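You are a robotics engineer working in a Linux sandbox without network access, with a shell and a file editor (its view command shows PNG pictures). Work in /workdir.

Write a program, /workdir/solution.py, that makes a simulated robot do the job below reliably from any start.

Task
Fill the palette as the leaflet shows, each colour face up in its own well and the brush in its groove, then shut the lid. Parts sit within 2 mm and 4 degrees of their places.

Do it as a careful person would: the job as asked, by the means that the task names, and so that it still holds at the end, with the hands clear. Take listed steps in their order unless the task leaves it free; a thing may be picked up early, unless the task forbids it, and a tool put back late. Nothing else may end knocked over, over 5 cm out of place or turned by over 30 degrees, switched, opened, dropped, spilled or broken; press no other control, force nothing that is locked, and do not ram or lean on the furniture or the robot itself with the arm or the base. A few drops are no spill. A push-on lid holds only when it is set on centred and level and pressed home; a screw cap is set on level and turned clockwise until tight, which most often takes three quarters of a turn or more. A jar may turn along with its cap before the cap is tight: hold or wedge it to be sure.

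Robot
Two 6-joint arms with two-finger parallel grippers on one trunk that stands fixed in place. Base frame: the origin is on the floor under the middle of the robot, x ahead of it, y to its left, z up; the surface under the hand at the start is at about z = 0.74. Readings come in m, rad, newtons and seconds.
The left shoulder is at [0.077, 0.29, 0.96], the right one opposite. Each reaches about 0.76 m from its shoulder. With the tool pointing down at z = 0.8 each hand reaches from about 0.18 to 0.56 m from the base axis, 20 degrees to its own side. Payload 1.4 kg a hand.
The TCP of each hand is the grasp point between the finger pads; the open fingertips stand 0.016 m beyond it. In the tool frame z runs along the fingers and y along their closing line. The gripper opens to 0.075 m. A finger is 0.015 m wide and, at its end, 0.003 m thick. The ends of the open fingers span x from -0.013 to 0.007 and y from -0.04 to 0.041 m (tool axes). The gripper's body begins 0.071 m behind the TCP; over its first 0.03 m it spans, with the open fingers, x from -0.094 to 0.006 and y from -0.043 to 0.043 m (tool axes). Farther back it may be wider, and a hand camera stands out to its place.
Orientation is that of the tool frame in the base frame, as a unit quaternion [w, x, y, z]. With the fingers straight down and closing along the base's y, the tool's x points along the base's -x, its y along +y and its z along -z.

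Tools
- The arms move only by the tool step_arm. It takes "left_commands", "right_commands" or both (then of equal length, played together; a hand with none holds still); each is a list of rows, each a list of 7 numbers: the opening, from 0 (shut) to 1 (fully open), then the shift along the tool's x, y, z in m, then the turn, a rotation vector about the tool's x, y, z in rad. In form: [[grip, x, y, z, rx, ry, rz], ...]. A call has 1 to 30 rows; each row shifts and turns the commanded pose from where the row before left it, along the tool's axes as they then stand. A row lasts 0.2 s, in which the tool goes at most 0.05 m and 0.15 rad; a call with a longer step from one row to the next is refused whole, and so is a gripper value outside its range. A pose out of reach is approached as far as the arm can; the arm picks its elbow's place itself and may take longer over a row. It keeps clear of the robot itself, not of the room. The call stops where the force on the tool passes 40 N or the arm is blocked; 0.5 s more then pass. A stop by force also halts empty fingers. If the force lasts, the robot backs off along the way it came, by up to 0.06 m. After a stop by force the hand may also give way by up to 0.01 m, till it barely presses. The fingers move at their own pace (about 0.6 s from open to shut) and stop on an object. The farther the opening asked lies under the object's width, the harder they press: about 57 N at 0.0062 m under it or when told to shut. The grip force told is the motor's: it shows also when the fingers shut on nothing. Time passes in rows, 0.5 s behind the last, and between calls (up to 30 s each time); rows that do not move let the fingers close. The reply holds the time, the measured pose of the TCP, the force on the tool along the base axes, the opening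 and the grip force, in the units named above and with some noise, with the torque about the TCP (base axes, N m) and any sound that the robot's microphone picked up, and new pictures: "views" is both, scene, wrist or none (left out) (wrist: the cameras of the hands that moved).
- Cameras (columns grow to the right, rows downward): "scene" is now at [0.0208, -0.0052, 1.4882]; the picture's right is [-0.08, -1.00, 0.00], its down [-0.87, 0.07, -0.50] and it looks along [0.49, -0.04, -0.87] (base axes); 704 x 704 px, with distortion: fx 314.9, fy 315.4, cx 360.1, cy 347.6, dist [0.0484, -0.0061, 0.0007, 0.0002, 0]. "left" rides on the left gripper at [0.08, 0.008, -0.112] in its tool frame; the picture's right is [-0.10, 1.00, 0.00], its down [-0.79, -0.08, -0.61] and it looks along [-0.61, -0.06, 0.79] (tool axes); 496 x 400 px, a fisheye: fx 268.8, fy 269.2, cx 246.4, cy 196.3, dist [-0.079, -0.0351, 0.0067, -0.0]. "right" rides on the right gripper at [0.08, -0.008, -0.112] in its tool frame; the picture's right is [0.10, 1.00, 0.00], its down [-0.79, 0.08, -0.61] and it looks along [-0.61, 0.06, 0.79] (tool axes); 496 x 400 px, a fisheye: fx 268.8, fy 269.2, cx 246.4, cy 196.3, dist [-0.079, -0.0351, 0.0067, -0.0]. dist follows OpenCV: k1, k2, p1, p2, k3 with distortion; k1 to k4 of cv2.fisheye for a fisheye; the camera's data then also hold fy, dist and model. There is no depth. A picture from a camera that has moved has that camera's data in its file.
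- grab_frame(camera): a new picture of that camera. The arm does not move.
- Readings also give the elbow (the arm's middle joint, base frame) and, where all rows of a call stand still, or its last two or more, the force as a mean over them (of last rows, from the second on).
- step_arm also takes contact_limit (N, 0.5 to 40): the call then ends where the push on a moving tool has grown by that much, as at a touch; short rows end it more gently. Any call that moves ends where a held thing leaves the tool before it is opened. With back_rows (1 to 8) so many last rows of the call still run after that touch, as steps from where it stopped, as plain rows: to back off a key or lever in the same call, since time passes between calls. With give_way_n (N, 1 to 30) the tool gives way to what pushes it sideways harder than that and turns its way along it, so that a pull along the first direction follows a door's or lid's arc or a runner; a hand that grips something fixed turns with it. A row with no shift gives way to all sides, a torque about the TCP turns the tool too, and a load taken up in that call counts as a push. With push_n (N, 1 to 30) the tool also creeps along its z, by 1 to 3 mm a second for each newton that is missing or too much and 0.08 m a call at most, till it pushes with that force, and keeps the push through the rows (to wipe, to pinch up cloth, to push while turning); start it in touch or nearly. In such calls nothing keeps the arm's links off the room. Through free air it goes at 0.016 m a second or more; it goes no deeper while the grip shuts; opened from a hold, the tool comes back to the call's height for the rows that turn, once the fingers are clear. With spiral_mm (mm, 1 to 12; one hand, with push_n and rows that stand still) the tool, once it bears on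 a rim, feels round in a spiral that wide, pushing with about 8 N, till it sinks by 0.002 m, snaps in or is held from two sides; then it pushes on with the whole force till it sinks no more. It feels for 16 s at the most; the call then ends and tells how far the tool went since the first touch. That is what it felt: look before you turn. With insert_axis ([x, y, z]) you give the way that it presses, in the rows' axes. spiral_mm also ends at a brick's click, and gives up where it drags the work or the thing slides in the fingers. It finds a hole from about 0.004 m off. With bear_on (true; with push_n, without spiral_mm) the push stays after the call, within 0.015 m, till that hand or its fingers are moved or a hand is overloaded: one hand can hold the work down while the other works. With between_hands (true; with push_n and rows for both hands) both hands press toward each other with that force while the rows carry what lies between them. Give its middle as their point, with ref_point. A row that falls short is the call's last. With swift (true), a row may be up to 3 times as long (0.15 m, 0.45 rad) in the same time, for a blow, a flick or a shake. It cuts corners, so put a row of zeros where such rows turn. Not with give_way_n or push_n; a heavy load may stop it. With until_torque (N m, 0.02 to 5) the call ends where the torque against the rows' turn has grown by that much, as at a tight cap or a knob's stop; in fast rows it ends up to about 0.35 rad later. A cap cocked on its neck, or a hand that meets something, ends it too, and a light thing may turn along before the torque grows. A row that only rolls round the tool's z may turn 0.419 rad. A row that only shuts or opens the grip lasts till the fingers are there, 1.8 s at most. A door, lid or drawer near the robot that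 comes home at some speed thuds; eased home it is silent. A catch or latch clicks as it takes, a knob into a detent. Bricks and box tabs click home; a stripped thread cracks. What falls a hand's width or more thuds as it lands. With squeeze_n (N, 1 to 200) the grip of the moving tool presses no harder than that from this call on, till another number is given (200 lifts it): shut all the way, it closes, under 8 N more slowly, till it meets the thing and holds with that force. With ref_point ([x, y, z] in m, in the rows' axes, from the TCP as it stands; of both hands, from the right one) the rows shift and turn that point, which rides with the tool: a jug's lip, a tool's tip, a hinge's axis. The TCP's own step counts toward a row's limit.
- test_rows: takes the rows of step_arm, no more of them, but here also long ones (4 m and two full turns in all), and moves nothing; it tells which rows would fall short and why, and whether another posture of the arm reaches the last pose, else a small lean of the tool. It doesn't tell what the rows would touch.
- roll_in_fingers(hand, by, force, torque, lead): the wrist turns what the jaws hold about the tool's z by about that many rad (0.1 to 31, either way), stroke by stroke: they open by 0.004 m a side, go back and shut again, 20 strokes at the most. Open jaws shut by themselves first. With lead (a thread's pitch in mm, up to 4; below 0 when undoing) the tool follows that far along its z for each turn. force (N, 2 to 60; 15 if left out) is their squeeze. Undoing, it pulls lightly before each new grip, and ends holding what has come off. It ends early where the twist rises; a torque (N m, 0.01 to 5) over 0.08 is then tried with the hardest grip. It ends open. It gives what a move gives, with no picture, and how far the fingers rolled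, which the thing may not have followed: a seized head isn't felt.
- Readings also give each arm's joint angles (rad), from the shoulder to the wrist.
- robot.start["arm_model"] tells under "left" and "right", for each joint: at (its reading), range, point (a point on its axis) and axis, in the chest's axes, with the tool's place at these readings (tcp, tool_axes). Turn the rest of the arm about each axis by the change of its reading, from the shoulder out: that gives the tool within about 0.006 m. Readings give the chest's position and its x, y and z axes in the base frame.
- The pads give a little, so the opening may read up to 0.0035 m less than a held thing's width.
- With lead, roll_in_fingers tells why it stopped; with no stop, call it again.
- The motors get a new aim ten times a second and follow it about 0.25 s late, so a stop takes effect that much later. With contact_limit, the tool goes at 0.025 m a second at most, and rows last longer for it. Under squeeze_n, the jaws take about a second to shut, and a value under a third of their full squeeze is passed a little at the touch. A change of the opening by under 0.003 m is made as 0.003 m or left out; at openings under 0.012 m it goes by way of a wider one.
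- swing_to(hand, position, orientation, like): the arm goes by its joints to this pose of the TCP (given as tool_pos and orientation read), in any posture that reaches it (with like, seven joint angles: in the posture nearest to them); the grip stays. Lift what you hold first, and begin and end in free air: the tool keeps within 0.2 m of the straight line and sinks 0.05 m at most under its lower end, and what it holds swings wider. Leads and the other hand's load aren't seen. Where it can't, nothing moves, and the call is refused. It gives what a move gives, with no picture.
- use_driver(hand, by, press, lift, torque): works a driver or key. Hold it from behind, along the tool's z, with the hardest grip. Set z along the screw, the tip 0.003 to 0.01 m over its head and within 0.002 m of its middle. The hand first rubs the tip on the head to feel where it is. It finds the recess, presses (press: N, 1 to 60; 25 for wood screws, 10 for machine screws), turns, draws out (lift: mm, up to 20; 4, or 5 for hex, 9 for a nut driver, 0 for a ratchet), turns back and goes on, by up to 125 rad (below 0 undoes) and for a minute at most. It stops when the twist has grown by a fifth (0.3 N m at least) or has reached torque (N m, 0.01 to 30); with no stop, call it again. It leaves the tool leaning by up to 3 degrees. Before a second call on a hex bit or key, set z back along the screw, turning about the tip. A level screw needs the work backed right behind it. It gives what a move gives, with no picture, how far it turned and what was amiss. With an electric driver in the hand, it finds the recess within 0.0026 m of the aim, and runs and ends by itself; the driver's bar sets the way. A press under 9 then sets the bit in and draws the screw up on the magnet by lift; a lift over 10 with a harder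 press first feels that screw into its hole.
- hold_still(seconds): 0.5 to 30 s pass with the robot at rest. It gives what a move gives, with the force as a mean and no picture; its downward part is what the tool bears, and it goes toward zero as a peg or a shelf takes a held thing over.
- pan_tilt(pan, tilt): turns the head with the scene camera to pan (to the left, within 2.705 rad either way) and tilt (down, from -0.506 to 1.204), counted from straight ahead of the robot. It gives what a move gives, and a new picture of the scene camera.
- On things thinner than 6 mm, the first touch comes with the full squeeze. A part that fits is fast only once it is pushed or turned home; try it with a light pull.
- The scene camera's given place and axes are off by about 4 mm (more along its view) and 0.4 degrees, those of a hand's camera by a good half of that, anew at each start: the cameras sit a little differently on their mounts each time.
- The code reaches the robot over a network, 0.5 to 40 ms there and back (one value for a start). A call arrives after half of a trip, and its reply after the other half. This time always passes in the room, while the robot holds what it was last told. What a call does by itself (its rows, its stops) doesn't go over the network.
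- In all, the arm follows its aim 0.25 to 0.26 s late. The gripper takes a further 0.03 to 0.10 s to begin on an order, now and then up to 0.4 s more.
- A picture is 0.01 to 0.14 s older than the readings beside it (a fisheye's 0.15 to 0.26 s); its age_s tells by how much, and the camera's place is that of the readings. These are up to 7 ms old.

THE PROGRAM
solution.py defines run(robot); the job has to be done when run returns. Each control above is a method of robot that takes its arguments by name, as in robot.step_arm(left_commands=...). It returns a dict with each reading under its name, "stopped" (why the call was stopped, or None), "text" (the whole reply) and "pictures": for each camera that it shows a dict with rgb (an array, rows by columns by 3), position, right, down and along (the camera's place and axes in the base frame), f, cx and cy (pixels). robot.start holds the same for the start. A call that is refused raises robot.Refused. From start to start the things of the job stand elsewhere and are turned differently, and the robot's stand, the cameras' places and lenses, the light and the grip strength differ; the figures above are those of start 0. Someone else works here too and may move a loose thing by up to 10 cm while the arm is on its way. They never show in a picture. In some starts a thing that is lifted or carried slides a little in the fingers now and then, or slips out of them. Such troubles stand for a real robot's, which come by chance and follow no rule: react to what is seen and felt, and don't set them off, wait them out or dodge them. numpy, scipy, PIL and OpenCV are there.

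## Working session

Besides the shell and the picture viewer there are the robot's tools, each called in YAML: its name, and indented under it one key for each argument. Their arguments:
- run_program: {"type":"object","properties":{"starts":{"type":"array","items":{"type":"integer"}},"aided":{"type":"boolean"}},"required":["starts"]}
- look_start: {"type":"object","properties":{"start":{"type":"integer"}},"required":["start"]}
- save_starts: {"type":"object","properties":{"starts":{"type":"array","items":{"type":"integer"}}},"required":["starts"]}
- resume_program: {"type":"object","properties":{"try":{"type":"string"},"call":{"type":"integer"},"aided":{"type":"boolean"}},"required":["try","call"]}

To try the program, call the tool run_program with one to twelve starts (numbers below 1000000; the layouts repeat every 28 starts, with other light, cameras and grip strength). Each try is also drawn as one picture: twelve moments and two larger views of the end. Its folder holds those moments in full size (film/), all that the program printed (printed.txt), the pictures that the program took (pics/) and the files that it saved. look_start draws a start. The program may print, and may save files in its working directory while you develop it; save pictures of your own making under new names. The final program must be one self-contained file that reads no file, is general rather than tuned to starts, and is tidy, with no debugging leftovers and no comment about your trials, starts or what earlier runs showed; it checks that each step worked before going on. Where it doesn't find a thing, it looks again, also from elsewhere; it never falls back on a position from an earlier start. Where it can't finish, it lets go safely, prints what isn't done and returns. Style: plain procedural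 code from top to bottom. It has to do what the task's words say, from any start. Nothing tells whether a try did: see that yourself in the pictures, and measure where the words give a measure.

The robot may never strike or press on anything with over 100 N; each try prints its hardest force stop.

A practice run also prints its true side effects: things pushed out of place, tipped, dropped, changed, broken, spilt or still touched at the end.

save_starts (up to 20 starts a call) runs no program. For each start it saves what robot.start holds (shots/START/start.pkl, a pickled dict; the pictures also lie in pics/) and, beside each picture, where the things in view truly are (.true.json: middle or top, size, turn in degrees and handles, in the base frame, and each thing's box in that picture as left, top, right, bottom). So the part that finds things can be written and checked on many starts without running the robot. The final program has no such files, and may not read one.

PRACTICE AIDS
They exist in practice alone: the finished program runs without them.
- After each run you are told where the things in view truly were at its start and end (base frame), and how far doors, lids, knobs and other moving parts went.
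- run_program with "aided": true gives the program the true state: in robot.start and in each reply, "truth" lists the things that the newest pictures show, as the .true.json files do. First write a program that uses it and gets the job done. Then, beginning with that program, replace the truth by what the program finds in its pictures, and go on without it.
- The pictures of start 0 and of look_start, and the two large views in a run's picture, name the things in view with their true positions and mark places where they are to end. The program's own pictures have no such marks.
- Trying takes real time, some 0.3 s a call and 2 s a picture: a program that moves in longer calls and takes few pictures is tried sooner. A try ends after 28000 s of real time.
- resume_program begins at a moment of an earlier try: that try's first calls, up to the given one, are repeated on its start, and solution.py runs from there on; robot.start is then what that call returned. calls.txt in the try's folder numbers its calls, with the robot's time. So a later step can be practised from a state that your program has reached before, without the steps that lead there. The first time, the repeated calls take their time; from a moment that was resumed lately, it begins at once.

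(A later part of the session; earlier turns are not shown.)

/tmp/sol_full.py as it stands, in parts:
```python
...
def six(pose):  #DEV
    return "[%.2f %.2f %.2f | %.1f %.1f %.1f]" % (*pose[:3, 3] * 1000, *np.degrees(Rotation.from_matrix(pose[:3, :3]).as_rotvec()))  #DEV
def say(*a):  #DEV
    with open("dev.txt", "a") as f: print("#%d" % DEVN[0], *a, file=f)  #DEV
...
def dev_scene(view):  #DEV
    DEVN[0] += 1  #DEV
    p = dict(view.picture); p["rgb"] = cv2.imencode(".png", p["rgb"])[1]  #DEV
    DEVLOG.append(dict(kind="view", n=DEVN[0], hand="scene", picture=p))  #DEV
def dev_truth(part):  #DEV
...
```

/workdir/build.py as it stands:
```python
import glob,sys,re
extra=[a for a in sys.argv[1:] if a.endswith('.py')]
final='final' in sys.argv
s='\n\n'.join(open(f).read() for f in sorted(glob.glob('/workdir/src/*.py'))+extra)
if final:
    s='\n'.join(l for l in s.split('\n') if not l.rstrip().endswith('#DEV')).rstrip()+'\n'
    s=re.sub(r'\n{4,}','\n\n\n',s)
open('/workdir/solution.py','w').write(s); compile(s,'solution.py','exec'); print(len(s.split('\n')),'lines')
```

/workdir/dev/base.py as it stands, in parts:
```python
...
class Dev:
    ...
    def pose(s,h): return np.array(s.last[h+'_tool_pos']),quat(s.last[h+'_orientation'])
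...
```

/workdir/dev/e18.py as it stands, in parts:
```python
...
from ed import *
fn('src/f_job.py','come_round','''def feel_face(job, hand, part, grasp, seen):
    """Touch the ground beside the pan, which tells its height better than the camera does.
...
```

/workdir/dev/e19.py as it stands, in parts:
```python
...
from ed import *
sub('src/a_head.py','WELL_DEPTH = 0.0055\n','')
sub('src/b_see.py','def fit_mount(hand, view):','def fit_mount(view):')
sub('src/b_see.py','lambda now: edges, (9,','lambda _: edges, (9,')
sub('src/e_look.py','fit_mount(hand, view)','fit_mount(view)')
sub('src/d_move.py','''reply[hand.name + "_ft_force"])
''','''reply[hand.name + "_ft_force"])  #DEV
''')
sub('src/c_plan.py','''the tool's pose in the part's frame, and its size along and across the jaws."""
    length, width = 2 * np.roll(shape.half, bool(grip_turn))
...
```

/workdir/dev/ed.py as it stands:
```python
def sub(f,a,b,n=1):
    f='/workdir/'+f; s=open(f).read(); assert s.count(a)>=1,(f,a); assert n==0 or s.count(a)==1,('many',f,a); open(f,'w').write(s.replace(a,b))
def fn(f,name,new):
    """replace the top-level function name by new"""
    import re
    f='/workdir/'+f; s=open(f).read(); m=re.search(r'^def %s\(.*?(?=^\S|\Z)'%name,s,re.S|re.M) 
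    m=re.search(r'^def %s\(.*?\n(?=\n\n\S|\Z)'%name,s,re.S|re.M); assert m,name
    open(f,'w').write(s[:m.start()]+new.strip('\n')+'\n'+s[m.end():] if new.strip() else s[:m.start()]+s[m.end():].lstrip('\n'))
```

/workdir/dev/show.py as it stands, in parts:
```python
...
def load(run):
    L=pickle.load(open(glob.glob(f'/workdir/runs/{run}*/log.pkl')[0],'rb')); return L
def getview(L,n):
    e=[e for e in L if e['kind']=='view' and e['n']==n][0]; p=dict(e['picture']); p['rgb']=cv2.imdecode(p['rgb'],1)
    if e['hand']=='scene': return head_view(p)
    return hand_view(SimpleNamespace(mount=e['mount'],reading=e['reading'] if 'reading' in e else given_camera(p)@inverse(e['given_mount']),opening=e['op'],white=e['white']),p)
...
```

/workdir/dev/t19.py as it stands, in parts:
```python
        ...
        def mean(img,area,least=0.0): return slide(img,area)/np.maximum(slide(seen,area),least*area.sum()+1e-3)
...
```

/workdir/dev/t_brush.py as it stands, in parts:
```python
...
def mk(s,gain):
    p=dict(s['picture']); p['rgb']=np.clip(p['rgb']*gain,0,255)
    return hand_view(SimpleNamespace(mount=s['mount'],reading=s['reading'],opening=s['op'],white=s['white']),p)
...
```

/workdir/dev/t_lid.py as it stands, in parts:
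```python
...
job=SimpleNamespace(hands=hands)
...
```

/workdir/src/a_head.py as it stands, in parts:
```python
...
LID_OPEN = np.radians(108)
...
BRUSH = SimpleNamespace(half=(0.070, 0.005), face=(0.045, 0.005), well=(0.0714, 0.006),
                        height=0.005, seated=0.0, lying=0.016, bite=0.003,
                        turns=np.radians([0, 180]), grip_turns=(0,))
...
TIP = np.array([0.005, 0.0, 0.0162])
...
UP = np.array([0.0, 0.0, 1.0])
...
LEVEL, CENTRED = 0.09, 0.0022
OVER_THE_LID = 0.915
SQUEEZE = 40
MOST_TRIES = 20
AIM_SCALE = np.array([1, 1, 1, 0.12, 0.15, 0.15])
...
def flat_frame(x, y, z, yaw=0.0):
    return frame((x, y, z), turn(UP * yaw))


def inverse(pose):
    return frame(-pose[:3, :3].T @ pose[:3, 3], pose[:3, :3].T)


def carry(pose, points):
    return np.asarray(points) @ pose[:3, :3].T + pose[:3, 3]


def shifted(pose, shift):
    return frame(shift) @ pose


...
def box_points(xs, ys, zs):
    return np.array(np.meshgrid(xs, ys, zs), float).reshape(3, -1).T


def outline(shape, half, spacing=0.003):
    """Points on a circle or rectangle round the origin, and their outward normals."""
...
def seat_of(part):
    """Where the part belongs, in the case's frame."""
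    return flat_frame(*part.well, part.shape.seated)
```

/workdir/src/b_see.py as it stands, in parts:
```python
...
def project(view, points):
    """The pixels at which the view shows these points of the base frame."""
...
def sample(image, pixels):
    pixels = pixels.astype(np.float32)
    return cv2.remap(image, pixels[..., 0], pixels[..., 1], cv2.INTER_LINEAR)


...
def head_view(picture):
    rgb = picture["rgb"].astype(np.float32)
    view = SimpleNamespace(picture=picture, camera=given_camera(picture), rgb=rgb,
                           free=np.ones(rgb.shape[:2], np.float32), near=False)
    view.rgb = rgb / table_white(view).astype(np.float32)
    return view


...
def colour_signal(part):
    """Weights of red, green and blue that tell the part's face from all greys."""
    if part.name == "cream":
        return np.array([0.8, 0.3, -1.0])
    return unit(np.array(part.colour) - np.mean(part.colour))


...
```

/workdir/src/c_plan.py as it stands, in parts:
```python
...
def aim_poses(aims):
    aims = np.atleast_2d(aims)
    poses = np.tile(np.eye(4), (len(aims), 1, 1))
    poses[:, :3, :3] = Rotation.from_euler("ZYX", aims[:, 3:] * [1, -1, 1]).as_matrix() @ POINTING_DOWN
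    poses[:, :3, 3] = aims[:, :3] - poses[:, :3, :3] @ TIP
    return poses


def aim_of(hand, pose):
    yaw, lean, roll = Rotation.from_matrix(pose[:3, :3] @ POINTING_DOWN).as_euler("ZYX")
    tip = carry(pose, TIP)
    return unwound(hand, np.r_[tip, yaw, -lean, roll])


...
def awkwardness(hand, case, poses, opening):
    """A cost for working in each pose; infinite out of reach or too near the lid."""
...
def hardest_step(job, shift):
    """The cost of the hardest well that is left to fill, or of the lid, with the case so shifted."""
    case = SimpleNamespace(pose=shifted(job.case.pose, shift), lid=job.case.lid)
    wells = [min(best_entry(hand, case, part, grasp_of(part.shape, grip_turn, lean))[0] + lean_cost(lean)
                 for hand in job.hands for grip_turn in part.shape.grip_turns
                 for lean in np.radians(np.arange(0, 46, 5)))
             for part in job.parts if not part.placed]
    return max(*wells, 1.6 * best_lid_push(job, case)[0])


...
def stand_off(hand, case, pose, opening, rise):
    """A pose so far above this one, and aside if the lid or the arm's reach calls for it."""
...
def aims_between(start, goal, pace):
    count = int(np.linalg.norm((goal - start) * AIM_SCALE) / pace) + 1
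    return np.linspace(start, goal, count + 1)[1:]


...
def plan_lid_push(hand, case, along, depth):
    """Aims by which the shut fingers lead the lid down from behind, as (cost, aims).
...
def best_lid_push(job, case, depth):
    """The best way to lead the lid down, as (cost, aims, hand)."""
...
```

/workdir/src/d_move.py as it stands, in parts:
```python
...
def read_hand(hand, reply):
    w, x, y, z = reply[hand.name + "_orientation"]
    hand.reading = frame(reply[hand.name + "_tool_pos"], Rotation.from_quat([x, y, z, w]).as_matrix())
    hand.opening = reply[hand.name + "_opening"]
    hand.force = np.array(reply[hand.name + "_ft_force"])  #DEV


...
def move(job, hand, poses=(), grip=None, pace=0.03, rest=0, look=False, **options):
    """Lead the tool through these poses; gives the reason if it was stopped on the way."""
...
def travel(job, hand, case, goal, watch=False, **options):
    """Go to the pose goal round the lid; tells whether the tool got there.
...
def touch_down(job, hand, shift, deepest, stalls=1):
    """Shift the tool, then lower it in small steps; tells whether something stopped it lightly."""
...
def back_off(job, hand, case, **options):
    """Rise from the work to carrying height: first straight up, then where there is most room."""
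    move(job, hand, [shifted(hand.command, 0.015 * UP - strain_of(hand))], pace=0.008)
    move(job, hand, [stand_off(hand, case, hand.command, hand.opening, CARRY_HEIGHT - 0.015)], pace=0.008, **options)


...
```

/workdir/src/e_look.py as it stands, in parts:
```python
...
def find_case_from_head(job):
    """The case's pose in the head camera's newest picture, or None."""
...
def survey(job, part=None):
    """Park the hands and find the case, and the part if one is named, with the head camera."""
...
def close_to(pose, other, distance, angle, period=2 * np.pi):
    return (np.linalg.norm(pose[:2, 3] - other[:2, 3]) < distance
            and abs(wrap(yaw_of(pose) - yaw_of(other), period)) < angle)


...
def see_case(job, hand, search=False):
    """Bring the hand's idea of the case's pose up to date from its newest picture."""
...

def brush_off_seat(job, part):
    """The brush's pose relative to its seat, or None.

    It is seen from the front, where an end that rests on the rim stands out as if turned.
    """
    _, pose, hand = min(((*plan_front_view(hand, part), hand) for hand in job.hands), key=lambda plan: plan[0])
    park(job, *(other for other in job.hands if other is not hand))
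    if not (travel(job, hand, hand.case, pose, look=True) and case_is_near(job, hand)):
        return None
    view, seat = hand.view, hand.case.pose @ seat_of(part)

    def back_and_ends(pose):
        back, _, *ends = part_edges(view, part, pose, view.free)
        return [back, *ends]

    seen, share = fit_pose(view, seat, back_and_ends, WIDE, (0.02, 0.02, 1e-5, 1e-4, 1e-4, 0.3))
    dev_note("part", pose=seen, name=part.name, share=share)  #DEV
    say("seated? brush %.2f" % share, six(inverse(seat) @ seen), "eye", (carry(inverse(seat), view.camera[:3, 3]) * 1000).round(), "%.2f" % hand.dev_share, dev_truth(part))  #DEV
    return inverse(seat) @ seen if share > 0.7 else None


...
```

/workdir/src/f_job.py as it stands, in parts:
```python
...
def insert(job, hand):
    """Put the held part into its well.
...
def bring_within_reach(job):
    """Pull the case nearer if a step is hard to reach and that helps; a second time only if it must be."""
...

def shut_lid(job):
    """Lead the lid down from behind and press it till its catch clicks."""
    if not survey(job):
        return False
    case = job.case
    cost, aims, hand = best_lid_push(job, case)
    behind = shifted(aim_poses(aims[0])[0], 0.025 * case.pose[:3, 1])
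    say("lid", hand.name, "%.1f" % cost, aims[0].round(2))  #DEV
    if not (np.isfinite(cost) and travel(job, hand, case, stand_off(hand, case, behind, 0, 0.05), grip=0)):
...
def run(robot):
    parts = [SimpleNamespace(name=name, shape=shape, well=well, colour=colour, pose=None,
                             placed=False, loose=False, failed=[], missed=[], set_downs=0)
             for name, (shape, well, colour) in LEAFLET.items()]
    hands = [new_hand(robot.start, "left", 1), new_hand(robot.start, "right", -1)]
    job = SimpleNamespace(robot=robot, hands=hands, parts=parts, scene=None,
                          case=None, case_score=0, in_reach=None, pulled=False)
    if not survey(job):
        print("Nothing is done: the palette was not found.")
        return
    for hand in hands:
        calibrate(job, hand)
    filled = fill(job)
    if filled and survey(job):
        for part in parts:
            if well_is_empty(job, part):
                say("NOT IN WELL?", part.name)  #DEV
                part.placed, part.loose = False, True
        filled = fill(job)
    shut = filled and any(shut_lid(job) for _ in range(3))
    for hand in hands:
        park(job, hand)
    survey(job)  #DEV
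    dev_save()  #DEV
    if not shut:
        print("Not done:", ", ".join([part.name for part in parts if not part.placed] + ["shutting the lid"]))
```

```bash
cd /workdir; cat > dev/e20.py <<'E'
import sys; sys.path.insert(0,'dev')
from ed import *
# --- brush
sub('src/e_look.py','''def brush_off_seat(job, part):''','''def brush_lies_in(view, seat, part):
    """Whether the view shows the handle in its groove, and nothing of the brush against the face round that."""
    def compare(points, beside):
        """Difference of hue and ratio of brightness between the points and their neighbours, where both show."""
        pixels = np.array([project(view, carry(seat, points + shift)) for shift in (0, beside)])
        rgb = sample(view.rgb, pixels)[:, (sample(view.free, pixels) > 0.99).all(0)]
        level = rgb.mean(-1, keepdims=True) + 0.02
        return rgb[0] / level[0] - rgb[1] / level[1], level[0] / level[1]

    eye = carry(inverse(seat), view.camera[:3, 3])
    hidden = BRUSH.face[1] * np.hypot(*eye[1:]) / eye[2]
    rim, outward = outline(BRUSH, (BRUSH.well[0] + 0.003, hidden + 0.0015), 0.001)
    stray, _ = compare(rim, 0.007 * outward)
    tint, level = compare(box_points(np.arange(-0.04, 0.041, 0.002), [-0.002], [0]), np.array([0, 0.018, 0]))
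    if len(stray) < len(rim) / 2 or len(tint) < 15:
        return False
    handle_shows = np.median(tint * level @ colour_signal(part)) > 0.07 or np.median(level) > 0.55
    return handle_shows and np.convolve(np.linalg.norm(stray, axis=1), np.ones(7) / 7).max() < 0.25


def brush_off_seat(job, part):''')
sub('src/e_look.py','''    view, seat = hand.view, hand.case.pose @ seat_of(part)

    def back''','''    view, seat = hand.view, hand.case.pose @ seat_of(part)
    say("lies in?", brush_lies_in(view, seat, part), dev_truth(part))  #DEV
    if brush_lies_in(view, seat, part):
        return np.eye(4)

    def back''')
# --- resync
sub('src/d_move.py','''    hand.opening = reply[hand.name + "_opening"]
''','''    hand.opening = reply[hand.name + "_opening"]
    hand.joints = list(reply[hand.name + "_joint angles"])
''')
fn('src/d_move.py','park','''
def restate_command(job, hand):
    """Give the robot the commanded pose outright: rows are relative, and after a stop it is known only roughly."""
    x, y, z, w = Rotation.from_matrix(hand.command[:3, :3]).as_quat().tolist()
    try:
        read_hand(hand, job.robot.swing_to(hand=hand.name, position=hand.command[:3, 3].tolist(),
                                           orientation=[w, x, y, z], like=hand.joints))
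    except job.robot.Refused:
        say("RESTATE REFUSED")  #DEV
        move(job, hand)


def park(job, hand):
    """Put the hand high and aside, out of the head camera's way."""
    aim = np.array([0.25, 0.45 * hand.side, 0.93, 0.5 * hand.side, 0, 0])

    def parked():
        return np.linalg.norm((aim - aim_of(hand, hand.command)) * AIM_SCALE) < 0.01

    if parked():
        return
    now = aim_of(hand, hand.command)
    if now[2] > OVER_THE_LID and not job.case:
        move(job, hand, aim_poses(aims_between(now, aim, 0.03)))
    elif job.case and not travel(job, hand, job.case, aim_poses(aim)[0]):
        move(job, hand, [stand_off(hand, job.case, hand.command, hand.opening, 0.01)], pace=0.008)
        travel(job, hand, job.case, aim_poses(aim)[0])
    if parked():
        dev_before = hand.reading, hand.joints  #DEV
        restate_command(job, hand)
        say("restated", six(inverse(dev_before[0]) @ hand.reading), "joints %.3f" % abs(np.subtract(hand.joints, dev_before[1])).max())  #DEV
''')
# --- lid
fn('src/c_plan.py','best_lid_push','''
def lid_pushes(job, case, depths):
    """The ways to lead the lid down, the best first, each as (cost, aims, hand).

    Bearing on it far from its free edge is safer.
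    """
    plans = []
    for hand in job.hands:
        for along, depth, _ in box_points([-0.085, -0.045, 0, 0.045, 0.085], depths, [0]):
            cost, aims = plan_lid_push(hand, case, along, depth)
            plans.append((cost + 10 * abs(along) - 150 * (depth - depths[0]), aims, hand))
    return sorted(plans, key=lambda plan: plan[0])
''')
sub('src/c_plan.py','1.6 * best_lid_push(job, case)[0])','1.6 * lid_pushes(job, case, LID_BEARINGS[:1])[0][0])')
sub('src/a_head.py','OVER_THE_LID = 0.915\n','OVER_THE_LID = 0.915\nLID_BEARINGS = (0.018, 0.028, 0.04)\n')
fn('src/f_job.py','shut_lid','''
def lower_lid(job, hand, aims):
    """Lead the lid most of the way down from behind; tells whether the hand has gone that way."""
    case = job.case
    behind = shifted(aim_poses(aims[0])[0], 0.025 * case.pose[:3, 1])
    if not travel(job, hand, case, stand_off(hand, case, behind, 0, 0.05), grip=0):
        return False
    job.scene = head_view(job.robot.grab_frame(camera="scene")["pictures"]["scene"])
    dev_scene(job.scene)  #DEV
    now = find_case_from_head(job)
    if now is not None and not close_to(now, case.pose, 0.015, 0.1):
        return False
    hand.heard = ""
    move(job, hand, [behind], pace=0.008)
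    move(job, hand, aim_poses(aims[:-2]), pace=0.008)
    return True


def press_lid(job, hand):
    """Press the lowered lid at its front; tells whether its catch has clicked."""
    down = SimpleNamespace(pose=job.case.pose, lid=0.0)
    presses = np.array([[*carry(down.pose, [x, -0.045, 0.025]), aim_of(hand, hand.command)[3], lean, 0]
                        for x in np.arange(-0.06, 0.061, 0.02) for lean in np.radians(np.arange(0, 41, 5))])
    costs = awkwardness(hand, down, aim_poses(presses), 0)
    costs += 20 * abs(carry(inverse(down.pose), presses[:, :3])[:, 0])
    move(job, hand, aim_poses(presses[costs.argmin()]), pace=0.01)
    touch_down(job, hand, np.zeros(3), 0.03)
    move(job, hand, look=True)
    # The case shows through its lid. Fingers that have sunk nearly to its face have missed the lid.
    missed = see_case(job, hand, search=True) and carry(inverse(hand.case.pose) @ hand.reading, TIP)[2] < 0.007
    say("on lid?", missed, "%.2f" % hand.dev_share, (carry(inverse(hand.case.pose) @ hand.reading, TIP) * 1000).round(1), (carry(inverse(job.case.pose) @ hand.reading, TIP) * 1000).round(1), hand.heard, hand.force)  #DEV
    for _ in range(0 if missed else 30):
        if "click" in hand.heard or move(job, hand, [shifted(hand.command, -0.004 * UP)], rest=2):
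            break
    say("pressed", hand.force, hand.heard)  #DEV
    back_off(job, hand, down)
    if "click" in hand.heard:
        job.case = down
    return job.case is down


def shut_lid(job):
    """Shut the lid, in another way at each go; tells whether its catch has clicked."""
    for go in range(5):
        if survey(job):
            cost, aims, hand = lid_pushes(job, job.case, LID_BEARINGS)[go // 2]
            say("lid", hand.name, "%.1f" % cost, aims[0].round(2), (carry(inverse(job.case.pose), aims[-1, :3]) * 1000).round())  #DEV
            if np.isfinite(cost) and lower_lid(job, hand, aims) and press_lid(job, hand):
                return True
    return False
''')
sub('src/f_job.py','filled and any(shut_lid(job) for _ in range(3))','filled and shut_lid(job)')
E
python dev/e20.py && python build.py && cd dev && cat > t_brush8.py <<'E'
from t_brush import *
se=np.array([s['seated'] for s in S])
for g in (.7,1,1.25,1.5):
    R=np.array([brush_lies_in(mk(s,g),s['case']@seat_of(part),part) for s in S]); print(g,R[se].sum(),se.sum(),R[~se].sum())
n=k=0
for run in ('035_start224','035_start228','035_start231','035_start233','033_start213','033_start220','023_start16'):
    L=load(run)
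    for e in [e for e in L if e['kind']=='case' and len(e['placed'])<9 and e['share']>.9][::4]:
        try: v=getview(L,e['n'])
        except Exception: continue
        n+=1; k+=brush_lies_in(v,e['pose']@seat_of(part),part)
print(n,k)
E
python t_brush8.py; cat t_lid.py
```

```text
1939 lines
0.7 89 89 0
1 89 89 0
1.25 89 89 0
1.5 89 89 0
74 0
from show import *
import os
hands=[SimpleNamespace(name=n,side=s,shoulder=np.array([0.06,0.3*s,0.96])) for n,s in (('left',1),('right',-1))]
job=SimpleNamespace(hands=hands)
for k in range(28):
    t=json.load(open(glob.glob(f'/workdir/shots/{k}/pics/*scene*.true.json')[0])); t=t['things'] if isinstance(t,dict) else t
    c=[x for x in t if x['name']=='palette case'][0]
    out=[]
    for pull in (0,-.04):
        case=SimpleNamespace(pose=flat_frame(c['centre'][0]+pull+.012,c['centre'][1],.751,np.radians(c['yaw'])),lid=LID_OPEN)
        for d in (.018,.03,.04,.055):
            cost,aims,h=best_lid_push(job,case,d); out.append('%5.1f%s%+3.0f'%(cost,h.name[0],carry(inverse(case.pose),aims[0,:3])[0]*1000))
        out.append('|')
    print('%2d'%k,np.round(c['centre'][:2],2),'%4d'%c['yaw'],*out)
```

```bash
cd /workdir; python - <<'E'
import sys; sys.path.insert(0,'dev')
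from ed import *
sub('src/f_job.py','"""Shut the lid, in another way at each go; tells whether its catch has clicked."""','"""Shut the lid, in another way after two failed goes; tells whether its catch has clicked."""')
sub('src/f_job.py','for go in range(5):\n        if survey(job):','for go in range(6):\n        if survey(job):')
E
cd dev; cat > t_lid2.py <<'E'
from show import *
hands=[SimpleNamespace(name=n,side=s,shoulder=np.array([0.06,0.3*s,0.96])) for n,s in (('left',1),('right',-1))]
job=SimpleNamespace(hands=hands)
for k in range(28):
    t=json.load(open(glob.glob(f'/workdir/shots/{k}/pics/*scene*.true.json')[0])); t=t['things'] if isinstance(t,dict) else t
    c=[x for x in t if x['name']=='palette case'][0]
    out=[]
    for pull in (0,-.04):
        case=SimpleNamespace(pose=flat_frame(c['centre'][0]+pull+.012,c['centre'][1],.751,np.radians(c['yaw'])),lid=LID_OPEN)
        t0=time.process_time()
        for cost,aims,h in lid_pushes(job,case,LID_BEARINGS)[:3]:
            p=carry(inverse(case.pose),aims[-1,:3])*1000
            out.append('%5.1f%s%+3.0f d%2.0f'%(cost,h.name[0],p[0],p[1]+63))
        out.append('|')
    print('%2d'%k,np.round(c['centre'][:2],2),'%4d'%c['yaw'],*out,'%.1fs'%(time.process_time()-t0))
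E
python t_lid2.py
```

```text
 0 [ 0.45 -0.02]  -41   1.0l-85 d40   1.3l-45 d40   2.1l-85 d28 |   0.6l-45 d40   0.8l-85 d40   1.1l -0 d40 | 1.0s
 1 [ 0.47 -0.02]  -85   6.1l-85 d18   6.1l-85 d28   6.5r+85 d28 |   3.4l-85 d40   3.5r+85 d40   4.1l-85 d28 | 0.8s
 2 [0.48 0.01]   -3   1.8l +0 d40   1.9l-45 d40   2.2l-85 d40 |   1.4l +0 d40   1.8l-45 d40   2.3l-85 d40 | 0.8s
 3 [0.49 0.1 ]   22   1.9l +0 d40   2.3l-45 d40   2.7l+45 d40 |   1.7l +0 d40   2.3l-45 d40   2.3l+45 d40 | 0.9s
 4 [ 0.55 -0.08]  -82  14.0r+85 d18   infl-85 d18   infl-45 d18 |   7.5r+85 d18   7.7r+45 d18   8.5r +0 d18 | 1.0s
 5 [ 0.42 -0.13] -142   0.1r +0 d40   0.3r+45 d40   0.7r+85 d40 |  -0.2r +0 d40   0.2r+45 d40   0.6r-45 d40 | 1.0s
 6 [0.45 0.07]  -78   2.3l-85 d40   2.9l-45 d40   3.3l-85 d28 |   1.0l-85 d40   1.3l-45 d40   2.0l -0 d40 | 1.1s
 7 [ 0.48 -0.01]  -85   6.9l-85 d18   7.1l-85 d28   7.5r+85 d18 |   4.4l-85 d40   4.7l-85 d28   4.9r+85 d28 | 0.8s
 8 [0.47 0.03]  -17   0.5l-45 d40   0.6l +0 d40   0.9l-85 d40 |   0.3l -0 d40   0.6l-45 d40   1.2l-85 d40 | 1.0s
 9 [ 0.52 -0.09] -143   1.8r+85 d40   2.3r+45 d40   2.5r+85 d28 |   1.0r+85 d40   1.2r+45 d40   2.0r +0 d40 | 1.1s
10 [0.48 0.02]    1   2.0l +0 d40   2.1l-45 d40   2.4l-85 d40 |   1.7l +0 d40   1.9l-45 d40   2.3l+45 d40 | 1.0s
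11 [0.54 0.06]  -41   2.5l-85 d40   3.4l-85 d28   4.1l-45 d40 |   1.5l-85 d40   2.1l-45 d40   2.5l-85 d28 | 1.0s
12 [ 0.51 -0.01]  -23   1.0l-85 d40   1.9l-45 d40   2.3l-85 d28 |   0.8l-85 d40   0.9l-45 d40   1.6l -0 d40 | 0.9s
13 [ 0.59 -0.06]  176   2.7r+85 d40   3.2r+45 d40   3.8r+85 d28 |   2.3r+45 d40   2.3r+85 d40   2.9r +0 d40 | 0.9s
14 [ 0.45 -0.02] -115   2.1r+85 d40   2.5r+45 d40   2.9r+85 d28 |   0.9r+85 d40   1.4r+45 d40   2.1r +0 d40 | 0.9s
15 [ 0.45 -0.16] -170  -0.1r +0 d40   0.2r+45 d40   0.6r+85 d40 |  -0.2r -0 d40   0.2r+45 d40   0.3r-45 d40 | 1.0s
16 [0.43 0.06]    9   1.5l +0 d40   2.0l-45 d40   2.2l+45 d40 |   1.5l +0 d40   2.0l+45 d40   2.1l-45 d40 | 0.9s
17 [ 0.5  -0.12]  173   1.4r +0 d40   1.5r+45 d40   1.9r+85 d40 |   1.0r +0 d40   1.5r+45 d40   1.7r-45 d40 | 0.9s
18 [ 0.47 -0.07] -138   1.0r+85 d40   1.4r+45 d40   2.1r+85 d28 |   0.5r+45 d40   0.7r+85 d40   0.9r +0 d40 | 0.9s
19 [0.5  0.03] -131   2.9r+85 d40   3.6r+85 d28   4.5r+85 d18 |   1.8r+85 d40   2.5r+45 d40   2.7r+85 d28 | 0.9s
20 [ 0.42 -0.03]  -99   1.8r+85 d40   2.5r+45 d40   2.9r+85 d28 |   1.0r+85 d40   1.2r+45 d40   1.8r +0 d40 | 0.9s
21 [0.52 0.05]  -24   1.0l-85 d40   1.5l-45 d40   2.2l-85 d28 |   0.5l-45 d40   0.6l-85 d40   1.1l +0 d40 | 0.9s
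22 [ 0.5  -0.01]  -14   1.6l-85 d40   1.8l-45 d40   2.2l +0 d40 |   1.2l-45 d40   1.4l +0 d40   1.6l-85 d40 | 0.9s
23 [ 0.46 -0.02]  -60   2.4l-85 d40   3.2l-85 d28   3.7l-45 d40 |   1.3l-85 d40   1.9l-45 d40   2.4l-85 d28 | 0.9s
24 [0.45 0.06]  -13   0.3l +0 d40   0.6l-45 d40   1.2l-85 d40 |   0.4l +0 d40   0.8l-45 d40   1.0l+45 d40 | 1.0s
25 [ 0.54 -0.03]  -60   6.8l-85 d18   6.9l-85 d28   8.7l-45 d18 |   4.2l-85 d40   4.5l-85 d28   5.2l-85 d18 | 0.9s
26 [ 0.54 -0.12] -104   7.1r+85 d18   7.8r+45 d18   8.0r+85 d28 |   4.5r+85 d40   4.9r+85 d28   5.1r+85 d18 | 1.0s
27 [0.41 0.04]  -15   0.3l +0 d40   0.8l-45 d40   1.1l+45 d40 |   0.4l +0 d40   0.8l+45 d40   0.9l-45 d40 | 0.9s
```

```bash
cd /workdir; python - <<'E'
import sys; sys.path.insert(0,'dev')
from ed import *
fn('src/c_plan.py','lid_pushes','''
def lid_pushes(job, case, depths):
    """The possible ways to lead the lid down, the best first, each as (cost, aims, hand).

    Bearing on it far from its free edge is safer.
    """
    plans = []
    for hand in job.hands:
        for along, depth, _ in box_points([-0.085, -0.045, 0, 0.045, 0.085], depths, [0]):
            cost, aims = plan_lid_push(hand, case, along, depth)
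            if np.isfinite(cost):
                plans.append((cost + 10 * abs(along) - 150 * (depth - depths[0]), aims, hand))
    return sorted(plans, key=lambda plan: plan[0])
''')
sub('src/c_plan.py','''    return max(*wells, 1.6 * lid_pushes(job, case, LID_BEARINGS[:1])[0][0])''','''    lid = min((cost for cost, *_ in lid_pushes(job, case, LID_BEARINGS[:1])), default=np.inf)
    return max([*wells, 1.6 * lid])''')
fn('src/f_job.py','shut_lid','''
def shut_lid(job):
    """Shut the lid, in another way after two failed goes; tells whether its catch has clicked."""
    for go in range(6):
        plans = lid_pushes(job, job.case, LID_BEARINGS) if survey(job) else []
        if plans:
            _, aims, hand = plans[go // 2 % len(plans)]
            say("lid", hand.name, "%.1f" % _, aims[0].round(2), (carry(inverse(job.case.pose), aims[-1, :3]) * 1000).round())  #DEV
            if lower_lid(job, hand, aims) and press_lid(job, hand):
                return True
    return False
''')
E
cat > dev/probe_lid3.py <<'E'
def fill(job):
    bring_within_reach(job)
    return True
def well_is_empty(job, part): return False
E
python build.py dev/probe_lid3.py
```

```text
1948 lines
```

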